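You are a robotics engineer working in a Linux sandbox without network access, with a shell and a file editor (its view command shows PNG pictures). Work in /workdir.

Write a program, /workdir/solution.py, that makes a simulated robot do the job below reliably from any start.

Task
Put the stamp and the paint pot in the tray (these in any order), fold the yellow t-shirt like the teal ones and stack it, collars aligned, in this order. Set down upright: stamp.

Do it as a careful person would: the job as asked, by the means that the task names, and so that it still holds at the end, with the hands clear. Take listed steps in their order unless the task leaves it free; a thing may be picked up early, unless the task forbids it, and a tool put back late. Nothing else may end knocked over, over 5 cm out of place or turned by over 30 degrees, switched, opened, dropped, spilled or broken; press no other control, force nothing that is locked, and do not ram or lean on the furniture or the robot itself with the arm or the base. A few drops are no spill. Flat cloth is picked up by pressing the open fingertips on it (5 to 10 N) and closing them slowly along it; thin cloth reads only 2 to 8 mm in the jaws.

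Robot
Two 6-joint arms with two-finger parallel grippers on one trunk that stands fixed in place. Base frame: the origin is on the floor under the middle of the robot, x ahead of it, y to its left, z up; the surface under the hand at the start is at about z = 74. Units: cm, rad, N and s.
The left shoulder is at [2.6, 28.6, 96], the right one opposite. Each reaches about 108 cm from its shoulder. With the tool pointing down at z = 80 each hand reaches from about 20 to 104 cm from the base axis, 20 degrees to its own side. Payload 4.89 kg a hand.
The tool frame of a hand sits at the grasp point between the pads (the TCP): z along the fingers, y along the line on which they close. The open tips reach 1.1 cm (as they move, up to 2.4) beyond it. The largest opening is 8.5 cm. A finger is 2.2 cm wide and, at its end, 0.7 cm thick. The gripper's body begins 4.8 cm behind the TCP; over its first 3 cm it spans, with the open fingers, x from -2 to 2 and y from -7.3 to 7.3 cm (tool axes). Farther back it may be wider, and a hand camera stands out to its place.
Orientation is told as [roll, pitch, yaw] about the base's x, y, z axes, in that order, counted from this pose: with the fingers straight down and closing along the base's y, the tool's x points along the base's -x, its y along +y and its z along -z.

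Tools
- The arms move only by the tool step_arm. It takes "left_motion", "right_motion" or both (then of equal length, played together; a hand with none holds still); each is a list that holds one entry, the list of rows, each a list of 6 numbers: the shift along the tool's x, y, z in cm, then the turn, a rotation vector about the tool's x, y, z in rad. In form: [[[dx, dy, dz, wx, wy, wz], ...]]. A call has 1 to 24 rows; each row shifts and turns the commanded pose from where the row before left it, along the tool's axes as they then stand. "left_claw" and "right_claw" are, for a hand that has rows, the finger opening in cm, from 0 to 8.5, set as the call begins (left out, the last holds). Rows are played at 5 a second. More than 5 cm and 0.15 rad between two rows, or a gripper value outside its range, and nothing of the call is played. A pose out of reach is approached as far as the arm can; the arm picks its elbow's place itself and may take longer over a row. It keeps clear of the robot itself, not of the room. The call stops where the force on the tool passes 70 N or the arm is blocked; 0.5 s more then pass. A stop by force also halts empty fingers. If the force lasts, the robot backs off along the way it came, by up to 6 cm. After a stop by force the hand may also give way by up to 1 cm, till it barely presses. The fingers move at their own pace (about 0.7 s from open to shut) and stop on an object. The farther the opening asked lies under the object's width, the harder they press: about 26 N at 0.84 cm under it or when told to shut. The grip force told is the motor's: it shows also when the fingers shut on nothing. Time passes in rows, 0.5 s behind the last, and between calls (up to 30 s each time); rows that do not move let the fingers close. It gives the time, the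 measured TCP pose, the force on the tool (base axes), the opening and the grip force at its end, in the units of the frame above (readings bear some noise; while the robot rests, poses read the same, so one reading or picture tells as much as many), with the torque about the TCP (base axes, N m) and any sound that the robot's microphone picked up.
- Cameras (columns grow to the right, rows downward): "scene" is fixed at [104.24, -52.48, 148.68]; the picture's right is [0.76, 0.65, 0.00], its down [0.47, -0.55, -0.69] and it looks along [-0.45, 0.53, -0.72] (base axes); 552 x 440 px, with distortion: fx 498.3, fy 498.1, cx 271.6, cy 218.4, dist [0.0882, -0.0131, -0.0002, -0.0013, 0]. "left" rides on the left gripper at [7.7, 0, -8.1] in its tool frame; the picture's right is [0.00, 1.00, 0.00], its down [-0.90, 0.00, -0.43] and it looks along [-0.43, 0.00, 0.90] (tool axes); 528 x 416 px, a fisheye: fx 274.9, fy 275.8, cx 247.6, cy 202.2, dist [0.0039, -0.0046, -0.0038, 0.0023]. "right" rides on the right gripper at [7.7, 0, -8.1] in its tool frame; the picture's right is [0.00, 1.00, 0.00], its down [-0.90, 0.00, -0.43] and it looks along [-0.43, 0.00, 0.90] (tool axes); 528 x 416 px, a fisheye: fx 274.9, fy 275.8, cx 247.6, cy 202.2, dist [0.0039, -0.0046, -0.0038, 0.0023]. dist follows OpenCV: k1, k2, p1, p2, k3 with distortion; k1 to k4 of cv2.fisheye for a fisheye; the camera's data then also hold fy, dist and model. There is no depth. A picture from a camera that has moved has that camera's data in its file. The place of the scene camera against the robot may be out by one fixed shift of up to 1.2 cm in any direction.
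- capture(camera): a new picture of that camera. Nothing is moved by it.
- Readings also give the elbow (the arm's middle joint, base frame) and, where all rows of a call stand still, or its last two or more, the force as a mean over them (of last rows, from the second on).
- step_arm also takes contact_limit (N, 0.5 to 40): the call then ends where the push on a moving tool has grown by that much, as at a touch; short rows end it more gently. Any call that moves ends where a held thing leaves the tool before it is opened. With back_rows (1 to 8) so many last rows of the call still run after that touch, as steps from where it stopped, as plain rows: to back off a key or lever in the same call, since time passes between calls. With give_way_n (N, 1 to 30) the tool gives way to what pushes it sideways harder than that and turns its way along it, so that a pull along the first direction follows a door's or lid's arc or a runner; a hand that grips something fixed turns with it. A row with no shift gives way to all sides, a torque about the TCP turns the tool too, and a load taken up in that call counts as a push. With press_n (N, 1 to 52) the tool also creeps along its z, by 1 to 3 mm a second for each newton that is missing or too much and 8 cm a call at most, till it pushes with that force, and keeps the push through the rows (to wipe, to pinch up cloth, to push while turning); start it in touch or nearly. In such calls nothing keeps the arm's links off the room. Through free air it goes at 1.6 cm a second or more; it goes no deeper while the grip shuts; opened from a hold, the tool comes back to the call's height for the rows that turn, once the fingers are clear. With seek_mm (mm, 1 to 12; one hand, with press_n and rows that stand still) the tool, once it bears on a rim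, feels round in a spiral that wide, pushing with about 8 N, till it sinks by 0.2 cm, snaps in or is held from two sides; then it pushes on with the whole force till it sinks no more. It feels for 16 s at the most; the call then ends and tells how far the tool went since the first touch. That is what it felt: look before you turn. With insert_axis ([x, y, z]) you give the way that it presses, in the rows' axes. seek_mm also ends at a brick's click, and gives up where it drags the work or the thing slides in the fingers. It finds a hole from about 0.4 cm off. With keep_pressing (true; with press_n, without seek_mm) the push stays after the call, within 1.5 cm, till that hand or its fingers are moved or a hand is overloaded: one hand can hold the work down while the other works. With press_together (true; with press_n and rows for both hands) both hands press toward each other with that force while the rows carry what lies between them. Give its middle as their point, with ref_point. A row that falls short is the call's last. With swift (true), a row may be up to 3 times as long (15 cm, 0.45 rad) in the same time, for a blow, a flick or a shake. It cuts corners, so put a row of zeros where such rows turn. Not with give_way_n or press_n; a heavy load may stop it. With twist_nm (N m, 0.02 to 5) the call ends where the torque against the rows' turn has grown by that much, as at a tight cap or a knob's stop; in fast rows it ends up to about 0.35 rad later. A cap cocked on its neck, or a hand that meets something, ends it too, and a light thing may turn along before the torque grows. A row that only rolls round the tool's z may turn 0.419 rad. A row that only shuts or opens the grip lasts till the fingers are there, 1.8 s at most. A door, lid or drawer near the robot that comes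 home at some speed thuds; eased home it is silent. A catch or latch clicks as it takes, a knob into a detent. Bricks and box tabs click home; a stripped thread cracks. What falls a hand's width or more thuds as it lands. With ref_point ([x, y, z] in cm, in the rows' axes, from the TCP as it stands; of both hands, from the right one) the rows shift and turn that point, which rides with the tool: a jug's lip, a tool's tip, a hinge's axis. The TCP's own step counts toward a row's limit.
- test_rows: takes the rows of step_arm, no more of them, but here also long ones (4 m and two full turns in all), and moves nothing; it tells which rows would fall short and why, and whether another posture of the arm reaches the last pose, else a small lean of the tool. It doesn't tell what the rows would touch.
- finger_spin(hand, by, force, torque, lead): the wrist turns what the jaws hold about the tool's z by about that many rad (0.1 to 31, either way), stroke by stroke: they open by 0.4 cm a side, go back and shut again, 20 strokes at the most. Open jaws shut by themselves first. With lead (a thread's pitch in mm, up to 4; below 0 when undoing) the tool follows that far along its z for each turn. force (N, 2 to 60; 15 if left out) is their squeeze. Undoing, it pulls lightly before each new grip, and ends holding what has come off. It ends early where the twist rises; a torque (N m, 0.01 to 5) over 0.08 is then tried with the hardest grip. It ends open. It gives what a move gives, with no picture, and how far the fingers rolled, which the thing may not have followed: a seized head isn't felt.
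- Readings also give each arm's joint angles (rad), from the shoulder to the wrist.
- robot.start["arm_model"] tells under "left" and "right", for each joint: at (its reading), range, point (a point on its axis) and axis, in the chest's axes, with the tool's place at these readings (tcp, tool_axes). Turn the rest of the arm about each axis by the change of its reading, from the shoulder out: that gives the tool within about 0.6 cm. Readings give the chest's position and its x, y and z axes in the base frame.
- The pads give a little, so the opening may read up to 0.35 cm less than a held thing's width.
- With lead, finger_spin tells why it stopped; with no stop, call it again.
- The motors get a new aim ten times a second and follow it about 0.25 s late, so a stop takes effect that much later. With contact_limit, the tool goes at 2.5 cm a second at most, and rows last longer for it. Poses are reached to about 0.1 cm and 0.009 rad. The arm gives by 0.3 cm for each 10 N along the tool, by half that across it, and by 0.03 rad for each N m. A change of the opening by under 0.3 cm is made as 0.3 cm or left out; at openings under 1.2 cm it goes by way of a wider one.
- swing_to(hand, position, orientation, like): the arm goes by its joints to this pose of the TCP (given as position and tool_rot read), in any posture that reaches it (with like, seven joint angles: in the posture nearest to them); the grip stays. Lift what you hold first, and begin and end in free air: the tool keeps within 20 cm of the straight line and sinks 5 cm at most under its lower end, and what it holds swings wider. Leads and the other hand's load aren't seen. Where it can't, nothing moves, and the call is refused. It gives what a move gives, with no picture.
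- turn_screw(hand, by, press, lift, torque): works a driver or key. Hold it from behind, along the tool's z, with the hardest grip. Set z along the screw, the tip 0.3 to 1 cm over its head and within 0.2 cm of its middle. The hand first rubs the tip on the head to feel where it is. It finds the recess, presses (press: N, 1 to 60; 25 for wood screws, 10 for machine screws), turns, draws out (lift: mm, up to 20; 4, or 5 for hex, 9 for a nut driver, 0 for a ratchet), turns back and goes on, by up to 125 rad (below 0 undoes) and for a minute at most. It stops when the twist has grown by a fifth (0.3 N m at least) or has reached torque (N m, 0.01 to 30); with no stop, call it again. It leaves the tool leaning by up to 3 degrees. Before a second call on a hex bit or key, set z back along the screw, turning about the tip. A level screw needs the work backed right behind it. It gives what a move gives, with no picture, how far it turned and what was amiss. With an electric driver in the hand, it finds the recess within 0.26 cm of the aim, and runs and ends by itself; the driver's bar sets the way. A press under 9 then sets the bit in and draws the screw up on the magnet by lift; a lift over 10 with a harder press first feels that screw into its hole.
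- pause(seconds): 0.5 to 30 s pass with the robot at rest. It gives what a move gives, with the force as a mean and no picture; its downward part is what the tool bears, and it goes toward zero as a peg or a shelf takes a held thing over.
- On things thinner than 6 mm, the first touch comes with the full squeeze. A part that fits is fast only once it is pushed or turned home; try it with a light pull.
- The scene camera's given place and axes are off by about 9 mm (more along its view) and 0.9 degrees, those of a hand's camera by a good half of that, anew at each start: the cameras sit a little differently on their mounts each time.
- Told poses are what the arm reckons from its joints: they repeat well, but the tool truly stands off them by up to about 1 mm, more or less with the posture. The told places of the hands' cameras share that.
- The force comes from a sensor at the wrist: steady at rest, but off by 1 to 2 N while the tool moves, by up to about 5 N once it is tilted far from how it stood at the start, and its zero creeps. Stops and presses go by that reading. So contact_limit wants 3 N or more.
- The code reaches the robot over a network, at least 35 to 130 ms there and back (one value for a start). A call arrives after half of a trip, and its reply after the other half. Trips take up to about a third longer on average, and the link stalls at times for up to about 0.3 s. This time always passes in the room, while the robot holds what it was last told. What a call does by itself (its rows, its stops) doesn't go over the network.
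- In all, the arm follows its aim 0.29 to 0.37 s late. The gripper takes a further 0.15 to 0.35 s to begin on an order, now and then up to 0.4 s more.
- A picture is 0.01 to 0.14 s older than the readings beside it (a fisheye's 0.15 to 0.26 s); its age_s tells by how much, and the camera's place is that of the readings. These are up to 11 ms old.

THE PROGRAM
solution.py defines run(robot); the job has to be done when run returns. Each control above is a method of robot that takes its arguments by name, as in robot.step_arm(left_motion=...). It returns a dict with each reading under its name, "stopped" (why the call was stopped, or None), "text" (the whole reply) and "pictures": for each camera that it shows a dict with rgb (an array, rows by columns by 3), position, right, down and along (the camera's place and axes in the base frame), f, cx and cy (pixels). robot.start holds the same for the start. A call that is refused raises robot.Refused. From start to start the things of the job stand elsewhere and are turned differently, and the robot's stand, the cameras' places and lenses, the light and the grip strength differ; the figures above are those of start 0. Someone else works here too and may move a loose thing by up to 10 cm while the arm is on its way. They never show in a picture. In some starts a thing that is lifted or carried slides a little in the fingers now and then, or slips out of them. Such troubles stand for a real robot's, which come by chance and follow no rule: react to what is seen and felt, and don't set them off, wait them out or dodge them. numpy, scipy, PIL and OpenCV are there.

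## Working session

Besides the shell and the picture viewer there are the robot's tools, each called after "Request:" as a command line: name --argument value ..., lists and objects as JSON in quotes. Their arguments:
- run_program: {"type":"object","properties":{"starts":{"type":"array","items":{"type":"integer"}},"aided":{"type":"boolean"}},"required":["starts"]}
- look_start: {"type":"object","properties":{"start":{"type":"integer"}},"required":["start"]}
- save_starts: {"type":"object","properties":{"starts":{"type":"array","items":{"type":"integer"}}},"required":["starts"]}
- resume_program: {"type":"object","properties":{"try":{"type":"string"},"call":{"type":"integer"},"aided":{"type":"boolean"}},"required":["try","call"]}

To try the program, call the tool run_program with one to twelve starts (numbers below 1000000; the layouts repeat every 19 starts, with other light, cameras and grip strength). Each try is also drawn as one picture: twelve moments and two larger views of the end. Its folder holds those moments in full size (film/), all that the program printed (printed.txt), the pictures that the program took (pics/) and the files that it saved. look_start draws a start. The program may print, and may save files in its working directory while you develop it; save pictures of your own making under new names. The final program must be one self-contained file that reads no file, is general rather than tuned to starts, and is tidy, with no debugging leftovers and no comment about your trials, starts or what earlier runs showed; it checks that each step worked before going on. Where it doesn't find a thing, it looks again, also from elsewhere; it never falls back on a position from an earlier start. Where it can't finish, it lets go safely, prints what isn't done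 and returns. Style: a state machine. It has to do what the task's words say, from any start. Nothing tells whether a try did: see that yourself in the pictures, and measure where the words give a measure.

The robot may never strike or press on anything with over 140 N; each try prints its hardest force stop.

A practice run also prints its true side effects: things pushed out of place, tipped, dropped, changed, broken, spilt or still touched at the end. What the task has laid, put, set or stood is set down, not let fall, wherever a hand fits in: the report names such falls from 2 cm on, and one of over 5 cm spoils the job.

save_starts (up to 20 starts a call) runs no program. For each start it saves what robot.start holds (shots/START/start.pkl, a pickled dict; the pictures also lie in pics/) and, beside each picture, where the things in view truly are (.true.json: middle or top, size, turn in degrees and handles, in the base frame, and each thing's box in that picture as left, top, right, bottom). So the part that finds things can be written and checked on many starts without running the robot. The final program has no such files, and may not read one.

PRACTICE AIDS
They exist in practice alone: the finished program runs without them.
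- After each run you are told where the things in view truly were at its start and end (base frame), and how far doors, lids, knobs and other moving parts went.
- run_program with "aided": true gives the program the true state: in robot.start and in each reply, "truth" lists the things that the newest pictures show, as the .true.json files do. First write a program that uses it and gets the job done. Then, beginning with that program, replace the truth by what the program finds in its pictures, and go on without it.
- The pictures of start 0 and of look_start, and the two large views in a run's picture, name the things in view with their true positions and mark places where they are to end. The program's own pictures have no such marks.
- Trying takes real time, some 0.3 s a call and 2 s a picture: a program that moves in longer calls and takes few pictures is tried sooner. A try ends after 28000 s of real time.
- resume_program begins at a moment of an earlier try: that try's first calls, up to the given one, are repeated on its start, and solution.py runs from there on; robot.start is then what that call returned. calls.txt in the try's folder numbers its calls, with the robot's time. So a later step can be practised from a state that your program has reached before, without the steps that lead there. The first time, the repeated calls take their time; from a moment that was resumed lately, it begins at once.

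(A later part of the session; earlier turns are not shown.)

```bash
cd /workdir && ls && wc -l src/* && cat dev/build.sh && cat src/1_head.py src/2_view.py
```

```text
__pycache__
data
dev
pics
runs
shots
solution.py
src
start0
viz
  135 src/1_head.py
  133 src/2_view.py
  138 src/3_things.py
  181 src/4_shirt.py
  176 src/5_arms.py
  727 src/6_job.py
   89 src/9_dev.py
 1579 total
#!/bin/bash
# build.sh 'CFG dict'  -> dev build;  build.sh final -> clean build
cd /workdir
if [ "$1" = final ]; then cat src/[1-8]_*.py > solution.py; else cat src/[1-9]_*.py > solution.py; echo "_CFG=${1:-{\}}" >> solution.py; [ -n "$2" ] && cat $2 >> solution.py; fi
python3 -m py_compile solution.py && python3 -m pyflakes solution.py 2>/dev/null; wc -l solution.py
"""Put the stamp and the paint pot in the tray, then fold the yellow t-shirt and stack it.

Lengths are in cm and angles in rad, in the base frame, unless a name says otherwise.
"""
from collections import Counter, namedtuple
from functools import partial
from itertools import product

import cv2
import numpy as np
from scipy.optimize import least_squares, minimize
from scipy.spatial.transform import Rotation

TABLE = 74.0
HANDS = ("left", "right")
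SIDE = {"left": 1.0, "right": -1.0}
OTHER = {"left": "right", "right": "left"}
UP = np.array([0.0, 0.0, 1.0])
FINGERS_DOWN = np.diag([-1.0, 1.0, -1.0])


class Setback(Exception):
    """A step did not work; the job looks at the table again and goes on from what it sees."""


# ---------------------------------------------------------------- geometry

def turn(vector):
    return Rotation.from_rotvec(vector).as_matrix()


def direction(angle):
    return np.array([np.cos(angle), np.sin(angle)])


def bearing(vector):
    return np.arctan2(vector[1], vector[0])


def wrap(angle, period=2 * np.pi):
    return (angle + period / 2) % period - period / 2


def length(vectors):
    return np.linalg.norm(vectors, axis=-1)


def unit(vector):
    return vector / max(length(vector), 1e-9)


def at(xy, z):
    """Points of the plane, raised to the height z."""
    xy = np.asarray(xy, float)[..., :2]
    return np.concatenate([xy, np.broadcast_to(z, xy.shape[:-1])[..., None]], -1)


class Frame:
    """A level frame: an origin and the bearing of its first axis."""

    def __init__(self, origin, angle):
        self.origin, self.angle = np.asarray(origin, float), angle
        self.axes = np.array([direction(angle), direction(angle + np.pi / 2)])

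    def world(self, points):
        return self.origin + np.asarray(points, float) @ self.axes

    def local(self, points):
        return (np.asarray(points, float) - self.origin) @ self.axes.T


class Box(Frame):
    """A level rectangle about its frame's origin."""

    def __init__(self, origin, angle, size):
        super().__init__(origin, angle)
        self.size = np.asarray(size, float)

    @classmethod
    def around(cls, points, near=0.0):
        """The smallest box round the points, with its first axis nearest to the bearing `near`."""
        angle = np.radians(cv2.minAreaRect(points.astype(np.float32))[2])
        frame = Frame((0, 0), near + wrap(angle - near, np.pi / 2))
        low, high = frame.local(points).min(0), frame.local(points).max(0)
        return cls(frame.world((low + high) / 2), frame.angle, high - low)

    def corners(self):
        return self.world(np.array([(1, 1), (1, -1), (-1, -1), (-1, 1)]) * self.size / 2)

    def outside(self, points):
        """How far points lie beyond the sides; below zero within."""
        return (np.abs(self.local(points)) - self.size / 2).max(-1)


class Grid:
    """Square cells over a part of the table; rows run along x and columns along y."""

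    def __init__(self, low, high, step):
        self.low, self.step = np.asarray(low, float), step
        axes = [np.arange(a, b, step) for a, b in zip(low, high)]
        self.xy = np.stack(np.meshgrid(*axes, indexing="ij"), -1)

    def fill(self, *polygons):
        mask = np.zeros(self.xy.shape[:2], np.uint8)
        for polygon in polygons:
            cells = (polygon - self.low)[:, ::-1] / self.step
            cv2.fillPoly(mask, [np.round(cells * 16).astype(np.int32)], 1, shift=4)
        return mask > 0

    def read(self, image, points):
        cells = np.round((np.asarray(points) - self.low) / self.step).astype(int)
        cells = np.clip(cells, 0, np.array(image.shape[:2]) - 1)
        return image[cells[..., 0], cells[..., 1]]

    def depth(self, mask):
        """For each cell of the mask, the distance to its outline."""
        return cv2.distanceTransform(mask.astype(np.uint8), cv2.DIST_L2, 5) * self.step

    def smooth(self, mask, operation, radius):
        size = 2 * int(round(radius / self.step)) + 1
        kernel = cv2.getStructuringElement(cv2.MORPH_ELLIPSE, (size, size))
        return cv2.morphologyEx(mask.astype(np.uint8), operation, kernel) > 0


def blobs(mask):
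    """The connected parts of a mask with their holes filled, the largest first."""
    outlines = cv2.findContours(mask.astype(np.uint8), cv2.RETR_EXTERNAL, cv2.CHAIN_APPROX_NONE)[0]
    for outline in sorted(outlines, key=cv2.contourArea, reverse=True):
        yield cv2.drawContours(np.zeros(mask.shape, np.uint8), [outline], 0, 1, -1) > 0


def largest(mask):
    return next(blobs(mask), mask)


# ---------------------------------------------------------------- pictures

class View:
    """A picture of a hand's camera. Colours are log ratios (red/green, green/blue, green),
    counted from those of the table top, which takes out the light and the camera's cast."""

    def __init__(self, picture, mount, table_colour=None):
        self.picture = picture
        self.focus = np.array([picture["f"], picture["fy"]])
        self.middle = np.array([picture["cx"], picture["cy"]])
        self.remount(mount)
        self.rgb = picture["rgb"].astype(np.float32)
        red, green, blue = np.moveaxis(np.log(cv2.GaussianBlur(self.rgb, (0, 0), 0.7) + 4), -1, 0)
        self.colour = np.stack([red - green, green - blue, green], -1)
        rows, columns = np.indices(green.shape)
        across, down = (columns - self.middle[0]) / self.focus[0], (rows - self.middle[1]) / self.focus[1]
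        fingers = (down > 0.55) | ((np.abs(across) > 0.29) & (down > 0.1 + np.maximum(np.abs(across) - 0.5, 0)))
        self.clear = (~fingers & (np.hypot(across, down) < 0.98)).astype(np.float32)
        self.table_colour = self.measure_table_colour(table_colour)
        self.colour -= self.table_colour

    def remount(self, mount):
        """Correct the told camera pose by a shift and a turn in the camera's own axes."""
        axes = np.stack([self.picture[name] for name in ("right", "down", "along")], 1)
        self.place, self.axes = self.picture["position"] + axes @ mount[:3], axes @ turn(mount[3:])

    def measure_table_colour(self, known):
        if known is None:
            ahead = Grid((72, -25), (115, 25), 1.0)
            known = np.median(self.sample(self.colour, at(ahead.xy, TABLE))[self.sees(ahead, TABLE)], axis=0)
        alike = (length(self.colour[..., :2] - known[:2]) < 0.05) & (self.clear > 0)
        return np.median(self.colour[alike], axis=0) if alike.sum() > 3000 else known

    def pixels(self, points):
        x, y, z = np.moveaxis((points - self.place) @ self.axes, -1, 0)
        radius = np.hypot(x, y) + 1e-9
        angle = np.arctan2(radius, z)
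        bent = angle * np.polyval([*self.picture["dist"][::-1], 1], np.minimum(angle, 1.3) ** 2)
        return self.middle + self.focus * np.stack([x, y], -1) * (bent / radius)[..., None]

    def ground(self, pixels, z):
        """Where the rays of these pixels meet the level plane at z."""
        flat = (np.asarray(pixels, float) - self.middle) / self.focus
        bent = length(flat)[..., None] + 1e-9
        angle = bent
        for _ in range(4):
            angle = bent / np.polyval([*self.picture["dist"][::-1], 1], angle ** 2)
        rays = np.concatenate([flat / bent * np.sin(angle), np.cos(angle)], -1) @ self.axes.T
        return self.place[:2] + rays[..., :2] * (z - self.place[2]) / np.minimum(rays[..., 2:], -1e-3)

    def sample(self, image, points):
        pixels = self.pixels(points).astype(np.float32)
        return cv2.remap(image, pixels[..., 0], pixels[..., 1], cv2.INTER_LINEAR)

    def sees(self, grid, z):
        return self.sample(self.clear, at(grid.xy, z)) > 0.99

    def plan(self, kind, grid, z):
        """The cells of the level plane at z that show this kind of colour."""
        return COLOURS[kind](*np.moveaxis(self.sample(self.colour, at(grid.xy, z)), -1, 0)) & self.sees(grid, z)

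    def mask(self, kind):
        return COLOURS[kind](*np.moveaxis(self.colour, -1, 0)) & (self.clear > 0)


COLOURS = {
    "table": lambda a, b, light: (np.hypot(a, b) < 0.075) & (np.abs(light) < 0.5),
    "yellow": lambda a, b, light: (b > 0.27) & (a > -0.12) & (a < 0.25 * b + 0.02),
    "teal": lambda a, b, light: (a < -0.4) & (b < 0.05),
    "grey": lambda a, b, light: (a < -0.07) & (a > -0.3) & (b < 0.03),
    "white": lambda a, b, light: (a < -0.07) & (a > -0.3) & (b < 0.03) & (light > 0.2),
    "red": lambda a, b, light: (a > 0.3) & (b < 0.4 * a),
    "wood": lambda a, b, light: (b > 0.11) & (a > 0.3 * b + 0.01) & (a < 1.1 * b),
}


def table_outline(view):
    """The pixels at which the table top ends, leaving out those where the picture does."""
    kernel = np.ones((7, 7), np.uint8)
    top = largest(cv2.morphologyEx(view.mask("table").astype(np.uint8), cv2.MORPH_OPEN, kernel))
    inner = cv2.erode(view.clear, kernel, borderValue=0) > 0
    rim = top & (cv2.erode(top.astype(np.uint8), np.ones((3, 3), np.uint8)) == 0) & inner
    rows, columns = np.argwhere(rim)[::2].T
    outward = -np.stack(np.gradient(cv2.GaussianBlur(top.astype(np.float32), (0, 0), 3)), -1)[rows, columns, ::-1]
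    steps = np.arange(-2.0, 4.0, 0.25)[:, None] * (outward / (length(outward)[:, None] + 1e-9))[:, None]
    probes = (np.c_[columns, rows][:, None] + steps).astype(np.float32)
    light = cv2.remap(cv2.GaussianBlur(view.rgb.sum(-1), (0, 0), 1), probes[..., 0], probes[..., 1], cv2.INTER_CUBIC)
    rise = np.maximum(np.gradient(light, axis=1), 0)[..., None] ** 4 + 1e-9
    pixels = ((probes * rise).sum(1) / rise.sum(1))[light[:, -1] > 1.15 * light[:, 0]]
    return pixels[length(view.ground(pixels, TABLE) - view.place[:2]) < 110]


def calibrate(views):
    """Find the table, and the camera mounts with which all views agree on its outline."""
    everyone = [view for hand in HANDS for view in views[hand]]
    outlines = [table_outline(view) for view in everyone]
    points = np.concatenate([view.ground(pixels, TABLE) for view, pixels in zip(everyone, outlines)])
    if len(points) < 300:
        raise Setback("the table top is not seen")
    low, high = np.percentile(points, (0.2, 99.8), axis=0)
    state = np.r_[np.zeros(12), (low + high) / 2, 0.0, high - low]
    spread = np.tile([0.4, 0.4, 0.4, 0.007, 0.007, 0.007], 2)

    def unpack(state):
        mounts = dict(zip(HANDS, state[:12].reshape(2, 6)))
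        for hand in HANDS:
            for view in views[hand]:
                view.remount(mounts[hand])
        return Box(state[12:14], state[14], state[15:]), mounts

    def errors(state, firmness):
        table, _ = unpack(state)
        parts = [firmness * state[:12] / spread]
        for view, pixels in zip(everyone, outlines):
            points = view.ground(pixels, TABLE)
            slant = length(at(points, TABLE) - view.place) ** 2 / (view.place[2] - TABLE)
            misses = table.outside(points) / (0.004 * slant)
            parts.append(np.sign(misses) * np.sqrt(np.log1p((misses / firmness) ** 2)))
        return np.concatenate(parts)

    for firmness in (12.0, 4.0, 1.0):
        state = least_squares(errors, state, x_scale=np.r_[spread, 1, 1, 0.01, 1, 1], args=(firmness,),
                              max_nfev=20).x
        table, _ = unpack(state)
        for i, view in enumerate(everyone):
            local = table.local(view.ground(outlines[i], TABLE))
            axis = (np.abs(local) - table.size / 2).argmax(1)
            sign = np.sign(local[np.arange(len(local)), axis])
            flank = sign * table.local(view.place[:2])[axis] > table.size[axis] / 2 + 2
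            outlines[i] = outlines[i][~flank]
    return unpack(state)
```

```bash
cd /workdir && cat src/4_shirt.py
```

```text
# ---------------------------------------------------------------- recognising the shirt

# The flat shirt seen from its back, as (distance from the collar, distance from the middle line).
HALF_OUTLINE = np.array([(1.2, 0), (0, 5.7), (5.2, 17.2), (12.5, 25), (19.5, 20), (18.5, 16.9), (47.3, 17.2)])
OUTLINE = np.vstack([HALF_OUTLINE, HALF_OUTLINE[:0:-1] * (1, -1)])
SHIRT_LENGTH = HALF_OUTLINE[-1, 0]
PRINT = np.array([16.0, 0.0])
# Its four tips in their order round it, two of the sleeves and two of the hem, and the way out at each.
TIPS = np.array([(12.5, 25), (12.5, -25), (47.3, -17.2), (47.3, 17.2)])
TIP_WAYS = np.array([(0.1, 1), (0.1, -1), (0.707, -0.707), (0.707, 0.707)])
# Laid out from BY_HEM (the tips in the left and the right hand), the shirt is flat and face down.
# From any other two tips it takes so many more lays, since the arms cannot cross.
BY_HEM, BY_SLEEVES = (3, 2), (0, 1)
LAYS_TO_GO = {BY_HEM: 0, BY_SLEEVES: 1, (0, 2): 2, (3, 1): 2, (1, 2): 3, (2, 1): 3, (0, 3): 3, (3, 0): 3,
              (2, 0): 4, (1, 3): 4, (1, 0): 5, (2, 3): 5}
Grip = namedtuple("Grip", "place inward")  # a place to pinch, and the way from there into the cloth


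class Cloth:
    """The yellow shirt as one picture shows it on the level plane at z."""

    def __init__(self, view, table, z):
        self.grid = grid = Grid(table.corners().min(0) - (6, 0), table.corners().max(0), 0.2)
        self.seen = view.sees(grid, z)
        yellow = grid.smooth(view.plan("yellow", grid, z), cv2.MORPH_OPEN, 0.4)
        self.mask = largest(grid.smooth(yellow, cv2.MORPH_CLOSE, 0.6))
        self.points = grid.xy[self.mask]
        self.area = len(self.points) * grid.step ** 2
        self.depth = grid.depth(self.mask)
        self.on_table = table.outside(grid.xy) < -2.0
        self.print = grid.xy[print_cells(view, grid, z, self.mask)]
        self.face_up = len(self.print) * grid.step ** 2 > 10
        self.whole = not (grid.smooth(self.mask, cv2.MORPH_DILATE, 0.8) & self.on_table & ~self.seen).any()

    def grip(self, merit, inset=1.3):
        """The place on the table, far enough within the outline, that has the highest merit."""
        places = self.grid.xy[(self.depth >= inset) & self.on_table]
        merits = merit(places) if len(places) else np.array([-np.inf])
        if merits.max() == -np.inf:
            return None
        place = places[merits > merits.max() - 0.15].mean(0)
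        return Grip(place, unit(self.points[length(self.points - place) < 5].mean(0) - place))

    def corner(self, near, outward, inset=1.3):
        """The grip that lies farthest outward within a hand's width of a point."""
        return self.grip(lambda p: np.where(length(p - near) < 7, p @ outward, -np.inf), inset)

    def sides(self, frame, stations):
        """The right and the left edge at stations along a frame's axis."""
        local = frame.local(self.points)
        bands = [local[np.abs(local[:, 0] - station) < 0.6, 1] for station in stations]
        if min(map(len, bands)) == 0:
            raise Setback("the shirt does not lie as expected")
        return np.array([(band.min(), band.max()) for band in bands])

    def body_frame(self, stations):
        """The frame of a shirt that lies hem away: along its middle line, counted from the collar."""
        frame = Frame((self.points[:, 0].max() - SHIRT_LENGTH, self.points[:, 1].mean()), 0.0)
        for _ in range(2):
            slope, offset = np.polyfit(stations, self.sides(frame, stations).mean(1), 1)
            frame = Frame(frame.world((0, offset)), frame.angle + np.arctan(slope))
            hem = np.percentile(frame.local(self.points)[:, 0], 98.5) + 0.3
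            frame = Frame(frame.world((hem - SHIRT_LENGTH, 0)), frame.angle)
        return frame

    def lies_flat(self):
        """Whether a shirt that lies hem away has its full width and length, and both sleeves out."""
        stations = np.arange(26, 42, 2.0)
        frame = self.body_frame(stations)
        widths = np.diff(self.sides(frame, stations))
        along, across = frame.local(self.points).T
        armpits = [along[(side * across > 19) & (along < 32)].max(initial=-9) for side in (1, -1)]
        print("   flat", widths.min().round(1), widths.max().round(1), np.round(armpits, 1), np.degrees(frame.angle).round())
        return widths.min() > 31.5 and widths.max() < 36.5 and min(armpits) > 14 and np.mean(armpits) < 23

    def packet(self, near):
        """The box of the folded shirt, squared to its sides and its fold, and how far these stray from it."""
        stations = np.arange(-8, 8.1, 1.0)
        frame = Box.around(self.points, near)
        for _ in range(2):
            fold = self.sides(Frame(frame.origin, frame.angle + np.pi / 2), stations)[:, 1]
            slopes = np.polyfit(stations, np.c_[self.sides(frame, stations), fold], 1)[0]
            frame = Frame(frame.origin, frame.angle + slopes.mean())
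        sides = self.sides(frame, np.arange(-10, 8.1, 1.0))
        fold = -self.sides(Frame(frame.origin, frame.angle + np.pi / 2), stations)[:, 1]
        low = np.array([np.median(fold), np.median(sides[:, 0])])
        high = np.array([np.percentile(frame.local(self.points)[:, 0], 99.5), np.median(sides[:, 1])])
        box = Box(frame.world((low + high) / 2), frame.angle, high - low)
        dent = np.abs(np.r_[fold - low[0], sides[:, 0] - low[1], sides[:, 1] - high[1]]).max()
        return box, max(box.outside(self.points).max(), 0.6 * dent)


def spaced(polygon, step):
    """Points round a polygon, its corners among them."""
    edges = zip(polygon, np.roll(polygon, -1, axis=0))
    return np.vstack([np.linspace(a, b, max(1, round(length(b - a) / step)), endpoint=False) for a, b in edges])


class Drape:
    """The shirt, doubled along the line between two held points of its outline and laid out in a frame."""

    RIM = spaced(OUTLINE, 1.5)

    def __init__(self, left, right, frame):
        self.held, self.frame = np.array([left, right]), frame
        self.crease = Frame((left + right) / 2, bearing(right - left) - np.pi / 2)

    def place(self, points):
        local = self.crease.local(points)
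        return self.frame.world(np.stack([np.abs(local[..., 0]), local[..., 1]], -1))

    def halves(self):
        local = self.crease.local(self.RIM)
        return [self.frame.world(np.c_[np.maximum(sign * local[:, 0], 0), local[:, 1]]) for sign in (1, -1)]

    def overlap(self, point):
        """How far within the other half a point of the shirt comes to lie; below zero if it is clear of it."""
        opposite = self.crease.world(self.crease.local(point) * (-1, 1))
        return cv2.pointPolygonTest(OUTLINE.astype(np.float32), tuple(map(float, opposite)), True)

    def right_way_up(self, cloth, tips):
        """This drape or its twin with the other face up: as the print tells, or else the tips that were held."""
        shows_print = (self.frame.local(cloth.print)[:, 0] > 3).sum() * cloth.grid.step ** 2 > 1.0
        if tips is not None and not shows_print and self.overlap(PRINT) > -3:
            keep = self.held[:, 1] @ TIPS[list(tips), 1] > 0
        else:
            keep = shows_print == (self.crease.local(PRINT)[0] < 0)
        return self if keep else Drape(*self.held * (1, -1), self.frame)

    def held_tips(self):
        """For each tip by which the shirt was held, or nearly so, the number of that hand."""
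        distances = length(TIPS[:, None] - self.held)
        return {tip: row.argmin() for tip, row in enumerate(distances) if row.min() < (11.5 if tip in BY_SLEEVES else 7.5)}

    def grips(self, cloth):
        """Grips on the tips that lie on the table with no other cloth."""
        found = {tip: cloth.corner(self.place(self.held[hand]), np.array([-0.5, 1.74 * hand - 0.87]) @ self.frame.axes)
                 for tip, hand in self.held_tips().items()}
        for tip, (point, way) in enumerate(zip(TIPS, TIP_WAYS)):
            if tip in found or self.overlap(point - 1.5 * way) > -1.0:
                continue
            place = self.place(point)
            outward = unit(self.place(point + way) - place)
            grip = cloth.corner(place, outward)
            if grip is None or any(length(grip.place - other.place) < 9 for other in found.values() if other):
                continue
            overhangs = tip in BY_SLEEVES and not cloth.grid.read(cloth.on_table, grip.place + outward)
            if overhangs or cloth.grid.read(cloth.depth, grip.place + 2.5 * outward) < 0.5:
                found[tip] = grip
        return {tip: grip for tip, grip in found.items() if grip}


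def recognise(cloth, left, right):
    """The drape that best explains the cloth laid down from these two places, and how well it does."""
    middle = (left + right) / 2
    grid = Grid(middle - (58, 42), middle + (10, 42), 0.7)
    usable = cloth.grid.read(cloth.seen & cloth.on_table, grid.xy)
    shown = cloth.grid.read(cloth.mask, grid.xy) & usable

    def drape(pair, shift):
        return Drape(*pair, Frame(middle + (2, 0) + shift[:2], bearing(right - left) - np.pi / 2 + shift[2] / 30))

    def mismatch(shift, pair):
        model = drape(pair, shift)
        shape = grid.fill(*model.halves()) & usable
        astray = max(0, length(model.place(PRINT) - cloth.print.mean(0)) - 6) if len(cloth.print) > 50 else 0
        return 1 - np.count_nonzero(shape & shown) / max(1, np.count_nonzero(shape | shown)) + 0.01 * astray

    holds = spaced(OUTLINE, 3.5)
    pairs = [(a, b) for a in holds for b in holds
             if a[1] + b[1] >= 0 and -5 < length(a - b) - length(left - right) < 8]
    pairs.sort(key=lambda pair: mismatch(np.zeros(3), pair))
    simplex = np.vstack([np.zeros(3), 1.5 * np.eye(3)])
    fits = [(minimize(mismatch, np.zeros(3), (pair,), "Nelder-Mead",
                      options=dict(initial_simplex=simplex, maxfev=50)), pair) for pair in pairs[:36]]
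    if not fits:
        raise Setback("the shirt was not held by two far points")
    fit, pair = min(fits, key=lambda entry: entry[0].fun)
    return drape(pair, fit.x), 1 - fit.fun
```

```bash
cd /workdir && cat src/5_arms.py src/9_dev.py
```

```text
# ---------------------------------------------------------------- moving the arms

Pose = namedtuple("Pose", "point axes")
OPEN = 8.5
CLEAR = TABLE + 15  # empty hands travel at least this high
CAMERA = np.array([7.7, 0.0, -8.1])
FINGERTIPS = 2.2  # how far the nearly shut fingers reach beyond the TCP


def tool_axes(heading=0.0, lean=0.0, tilt=0.0):
    """Fingers that lean toward the heading, tilt to its left, and close across it."""
    return turn(heading * UP) @ turn([tilt, 0, 0]) @ turn([0, -lean, 0]) @ FINGERS_DOWN


def heading_of(axes):
    return bearing(axes[:, 1]) - np.pi / 2


def shoulder(hand):
    return np.array([6.0, 42.0 * SIDE[hand], 96.0])


def outward(hand, point):
    """The bearing in which a lean gains the most reach."""
    return bearing(point[:2] - shoulder(hand)[:2]) + 0.15 * SIDE[hand]


def farthest(hand, y):
    """The largest x at which a hand can work on the table at this y."""
    return shoulder(hand)[0] + np.sqrt(max(0.0, 102.5 ** 2 - (y - shoulder(hand)[1]) ** 2))


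def reaches(hand, point, axes):
    """Whether upper arm and forearm span the way to the first wrist joint of this pose."""
    wrist = point - 24.2 * axes[:, 2] - shoulder(hand)
    forward = at(direction(bearing(wrist) + SIDE[hand] * np.arcsin(min(1.0, 13.4 / length(wrist[:2])))), 0)
    joint = wrist - 10.0 * unit(np.cross(axes[:, 2], np.cross(UP, forward)))
    return np.hypot(joint @ forward, joint[2]) < 80.6


def free_pose(hand, point, heading=0.0, lean=0.0, tilt=0.0):
    """The pose with this heading, lean and tilt, tipped outward as far as the reach needs."""
    point = np.asarray(point, float)
    pivot = at(direction(outward(hand, point) - np.pi / 2), 0)
    for tip in np.arange(0, 1.4, 0.03):
        axes = turn(tip * pivot) @ tool_axes(heading, lean, tilt)
        if reaches(hand, point, axes):
            return Pose(point, axes)
    raise Setback(f"{point.round()} is out of the {hand} hand's reach")


def level_pose(hand, point, heading, lean=0.0):
    """A pose whose fingers close level, as near the heading as the reach allows; None if there is none."""
    for share in np.linspace(0, 1, 6):
        for more in np.arange(lean, 0.45 + 0.2 * share, 0.03):
            axes = tool_axes(heading + share * (outward(hand, point) - heading), more)
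            if reaches(hand, point, axes):
                return Pose(point, axes)
    return None


def easy_heading(hand, heading):
    """Of the two headings that close along the same line, the one that suits this arm."""
    return wrap(heading + 0.4 * SIDE[hand], np.pi) - 0.4 * SIDE[hand]


def lookout(hand, centre, radius, height):
    """The pose nearest to overhead from which the camera sees a disc of the table past the fingers."""
    offsets = [(back, aside) for back in range(0, 52, 3) for aside in range(0, 52, 3)]
    for back, aside in sorted(offsets, key=lambda offset: np.hypot(*offset)):
        near, far = np.arctan2([back - radius, back + radius], height)
        axes = tool_axes(0.0, (near + far) / 2 - 0.12)
        point = at(centre + np.array([-back, SIDE[hand] * aside]), TABLE + height) - axes @ CAMERA
        if far - near < 0.8 and reaches(hand, point, axes):
            return Pose(point, axes)
    raise Setback(f"the {hand} camera cannot be brought over {np.round(centre)}")


def arc(start, end, height, count=6):
    """Points of a half ellipse from start (left out) to end."""
    angles = np.linspace(0, np.pi, count + 1)[1:, None]
    return start + (end - start) * (1 - np.cos(angles)) / 2 + height * np.sin(angles) * UP


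def can_hold(places):
    """Whether both hands can pinch at their places, the nearer one clear of the other's arm."""
    near, far = sorted(HANDS, key=lambda hand: places[hand][0])
    arm = Frame(places[far], bearing(places[far] - shoulder(far)[:2]))
    return (SIDE[near] * arm.local(places[near])[1] > 10 and length(places[near] - places[far]) > 20
            and all(place[0] < farthest(hand, place[1]) + 0.5 for hand, place in places.items()))


def fingertips_at(point, axes):
    return Pose(point - FINGERTIPS * axes[:, 2], axes)


def side_hold(hand, frame, place, height, lean=0.65, tilt=0.55):
    """The pose, slanted forward and inward, that has the fingertips at a place of a frame."""
    return fingertips_at(at(frame.world(place), TABLE + height), tool_axes(frame.angle, lean, -SIDE[hand] * tilt))


class Arms:
    """Both arms, moved along poses of the base frame."""

    def __init__(self, robot):
        self.robot, self.reading = robot, robot.start
        self.aim = {hand: self.pose(hand) for hand in HANDS}
        self.opening = {hand: self.gap(hand) for hand in HANDS}

    def pose(self, hand):
        axes = Rotation.from_euler("xyz", self.reading[hand + "_tool_rot"]).as_matrix() @ FINGERS_DOWN
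        return Pose(np.array(self.reading[hand + "_position"], float), axes)

    def gap(self, hand):
        return self.reading[hand + "_finger_gap"]

    def holds(self, hand):
        return self.opening[hand] == 0 and self.gap(hand) > 0.08

    def picture(self, hand):
        return self.robot.capture(camera=hand)["pictures"][hand]

    def move(self, ways, opening=None, step=4.7, rest=0, **options):
        """Move hands together through their lists of poses; a bare point keeps the hand's axes.
        `opening` is for all of these hands or a dict by hand. Tells whether a contact limit ended it."""
        paths = {hand: [self.aim[hand]] for hand in ways}
        for leg in range(max(map(len, ways.values()))):
            legs = {}
            for hand, way in ways.items():
                start = paths[hand][-1]
                goal = way[leg] if leg < len(way) else start
                goal = goal if isinstance(goal, Pose) else Pose(np.asarray(goal, float), start.axes)
                legs[hand] = start, goal.point - start.point, Rotation.from_matrix(start.axes.T @ goal.axes).as_rotvec()
            count = int(np.ceil(max(max(length(shift) / step, length(spin) / 0.14) for _, shift, spin in legs.values())
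                                - 0.01))
            for hand, (start, shift, spin) in legs.items():
                paths[hand] += [Pose(start.point + shift * i / count, start.axes @ turn(spin * i / count))
                                for i in range(1, count + 1)]
        for path in paths.values():
            path += [path[-1]] * max(rest, len(path) == 1)
        if opening is not None:
            self.opening.update(opening if isinstance(opening, dict) else dict.fromkeys(ways, opening))
        rows = len(next(iter(paths.values()))) - 1
        return any(self.play({hand: path[i:i + 25] for hand, path in paths.items()}, options)
                   for i in range(0, rows, 24))

    def play(self, paths, options):
        orders = {}
        for hand, path in paths.items():
            rows = [[*(a.axes.T @ (b.point - a.point)), *Rotation.from_matrix(a.axes.T @ b.axes).as_rotvec()]
                    for a, b in zip(path, path[1:])]
            orders[hand + "_motion"] = [np.array(rows).tolist()]
            orders[hand + "_claw"] = float(np.clip(self.opening[hand], 0, OPEN))
        self.reading = self.robot.step_arm(**orders, **options)
        stopped = self.reading["stopped"]
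        short = [hand for hand, path in paths.items() if length(self.pose(hand).point - path[-1].point) > 1.5]
        for hand, path in paths.items():
            self.aim[hand] = self.pose(hand) if stopped or short or "press_n" in options else path[-1]
        if stopped and "contact_limit" not in options:
            raise Setback(f"a move was stopped: {stopped}")
        if short and not stopped and "press_n" not in options:
            raise Setback(f"the {short[0]} hand fell short of its goal")
        return bool(stopped)

    def stay(self, hands, opening=None, rows=1, **options):
        return self.move({hand: [self.aim[hand]] for hand in hands}, opening, rest=rows, **options)

    def overhead(self, hand, *goals):
        """A way for an empty hand: up out of the things, across, and down to its goals."""
        way = []
        for pose in (self.aim[hand], goals[0]):
            lift = max(0.0, CLEAR - pose.point[2])
            way.append(Pose(pose.point - pose.axes[:, 2] * lift / max(0.5, -pose.axes[2, 2]), pose.axes))
        return way + list(goals)




# ================================================================ DEV ONLY
import builtins as _b, pickle as _pk, glob as _glob, time as _time, os as _os, traceback as _tb
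np.set_printoptions(suppress=True, precision=1, linewidth=200)
def print(*a):
    with open('log.txt','a') as f: _b.print(*a,file=f)
    if not str(a[0]).startswith(' '): _b.print(*[str(x)[:150] for x in a])
class _Robot:
    def __init__(s,r): s.r=r; s.start=r.start; s.Refused=r.Refused; s.n=0; s.t=r.start['t']; s.truth=r.start.get('truth')
    def note(s,o):
        s.n+=1; s.t=o.get('t',s.t); s.truth=o.get('truth') or s.truth; return o
    def capture(s,**k): return s.note(s.r.capture(**k))
    def step_arm(s,**k):
        t=_time.time(); t0=s.t; o=s.note(s.r.step_arm(**k))
        print(f"  #{s.n} [{s.t:.0f} +{s.t-t0:.1f} r{_time.time()-t:.0f}]",*[f"{h[0]} {np.array(o[h+'_position'])} F{np.array(o[h+'_ft_force'])} g{o[h+'_finger_gap']}" for h in HANDS if h+'_motion' in k],*[x for x in k if '_motion' not in x and 'claw' not in x],(o['stopped'] or '')[:90])
        if 'short' in o['text'] or 'ound' in o['text'][-400:]: print('   TEXT',[l[:250] for l in o['text'].split('\n') if 'short' in l or 'ound' in l])
        return o
def _enc(o):
    if isinstance(o,Box): return ('__Box',o.origin,o.angle,o.size)
    if isinstance(o,Frame): return ('__Frame',o.origin,o.angle)
    if isinstance(o,Item): return ('__Item',o.name)
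    if hasattr(o,'_fields'): return ('__nt',type(o).__name__,[_enc(x) for x in o])
    if isinstance(o,Counter): return o
    if isinstance(o,dict): return {k:_enc(v) for k,v in o.items()}
    if isinstance(o,(list,tuple)): return type(o)(_enc(x) for x in o)
    return o
def _dec(o):
    if isinstance(o,tuple) and o and isinstance(o[0],str) and o[0].startswith('__'):
        return {'__Box':lambda:Box(*o[1:]),'__Frame':lambda:Frame(*o[1:]),'__Item':lambda:STAMP if o[1]=='stamp' else POT,'__nt':lambda:globals()[o[1]](*[_dec(x) for x in o[2]])}[o[0]]()
    if isinstance(o,Counter): return o
    if isinstance(o,dict): return {k:_dec(v) for k,v in o.items()}
    if isinstance(o,(list,tuple)): return type(o)(_dec(x) for x in o)
    return o
_D={}
def _draw():
    if 'img' in _D: cv2.imwrite(_D['name'],_D['img'][...,::-1])
def _px(p): return (int((_D['hi'][1]-p[1])/0.16),int((_D['hi'][0]-p[0])/0.16))
_ci=Cloth.__init__
def _cloth(s,view,table,z):
    _ci(s,view,table,z); j=_D['job']; c=(s.points.min(0)+s.points.max(0))/2 if s.area>50 else np.array([80,0]); y=np.clip(c[1],view.place[1]-25,view.place[1]+25)
    _D['hi']=hi=np.array([j.edge+54,y+36]); g=Grid(hi-(62,72),hi,0.16)
    _D['img']=im=np.ascontiguousarray(np.clip(view.sample(view.rgb,at(g.xy,z)),0,255).astype(np.uint8)[::-1,::-1]); _D['name']=f"c{j.robot.n:03d}_{_D['state']}.png"
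    for x in range(50,131,10): cv2.putText(im,str(x),(0,_px((x,0))[1]+3),0,.35,(0,0,255))
    for y in range(-80,81,10): cv2.putText(im,'|'+str(y),(_px((0,y))[0]-1,im.shape[0]-4),0,.35,(0,0,255))
    for t in j.robot.truth or []:
        if t['name']=='yellow t-shirt' and 'own_corners' in t:
            for k,p in enumerate(t['own_corners']+[t['neck']]): cv2.circle(im,_px(p),2,[(255,0,0),(255,0,0),(0,0,255),(0,0,255),(0,255,0)][k],-1)
            print('   truth',{k:t.get(k) for k in('centre','corners','top_z','lies_open')})
            if 'stack' in _D['state'] or 'pile' in _D['state']:
                for p in t['corners']: cv2.circle(im,_px(p),3,(255,255,255),1)
        if 'teal' in t['name'] and ('stack' in _D['state'] or 'pile' in _D['state']):
            print('   teal',t['centre'],t['yaw'],t['size'])
            cv2.polylines(im,[np.array([_px(p) for p in Box(t['centre'][:2],np.radians(t['yaw']),t['size'][:2]).corners()])],True,(255,0,0) if t['centre'][2]>76 else (0,0,255),1)
    print(f"   cloth {_D['name']} area {s.area:.0f} whole {s.whole} print {len(s.print)*.04:.0f} cam {view.place}"); _draw()
Cloth.__init__=_cloth
_rec=recognise
def recognise(cloth,l,r):
    d,m=_rec(cloth,l,r); print(f"   drape {d.held} match {m:.2f} span {length(l-r):.1f}")
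    for h in d.halves(): cv2.polylines(_D['img'],[np.array([_px(p) for p in h])],True,(0,90,255),1)
    cv2.putText(_D['img'],f"{m:.2f} up={cloth.face_up}",(30,36),0,.5,(255,255,255)); _draw(); return d,m
class _Job(Job):
    def enter(s,state):
        _D['state']=state; r=s.robot
        _pk.dump(dict(t=s.arms.reading['t'],pos=[s.arms.reading[h+'_position'] for h in HANDS],n=r.n,state=state,aim=_enc(s.arms.aim),opening=s.arms.opening,
                      job=_enc({k:v for k,v in s.__dict__.items() if k not in('robot','arms')})),open(f'st{r.n:03d}_{state}.pkl','wb'))
        print(f" == {state} @{r.n} t={r.t:.0f} real {_time.time()-_D['t0']:.0f}",s.tips if state=='lay_again' else '')
        if state in _CFG.get('stop',()): return 'done'
        if _time.time()-_D['t0']>_CFG.get('real',1e9) or _os.path.exists('/workdir/STOP'): return 'done'
        return super().enter(state)
    def view(s,hand):
        v=super().view(hand); _pk.dump((v.picture,s.mounts[hand],s.table_colours[hand],s.robot.truth),open(f'v{s.robot.n:03d}.pkl','wb')); return v
    def pinch(s,grips,*a,**k):
        print('   pinch',{h:g.place for h,g in grips.items()})
        if 'img' in _D:
            for h,g in grips.items(): cv2.drawMarker(_D['img'],_px(g.place),(255,0,255) if h=='left' else (0,255,255),0,9,1)
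            _draw()
        return super().pinch(grips,*a,**k)
def run(robot):
    r=_Robot(robot); job=_Job(r); _D['job']=job; _D['t0']=_time.time(); state='survey'
    if robot.start['t']>0:
        best=[]
        for f in _glob.glob('/workdir/runs/*/st*.pkl'):
            d=_pk.load(open(f,'rb')); best.append((length(np.ravel(d['pos'])-np.ravel([robot.start[h+'_position'] for h in HANDS]))+abs(d['t']-robot.start['t'])*.3,-_os.path.getmtime(f),f))
        e,_,f=min(best); d=_pk.load(open(f,'rb')); print('resume',f,round(e,2))
        job.__dict__.update(_dec(d['job'])); job.arms.aim=_dec(d['aim']); job.arms.opening=d['opening']; state=d['state']; r.n=d['n']; job.visits[state]-=1
    try: job.run(_CFG.get('state',state))
    except Exception: print(_tb.format_exc()[-1500:]); _b.print(_tb.format_exc()[-600:])
    print(f" == end t={r.t:.0f} real {_time.time()-_D['t0']:.0f}")
```

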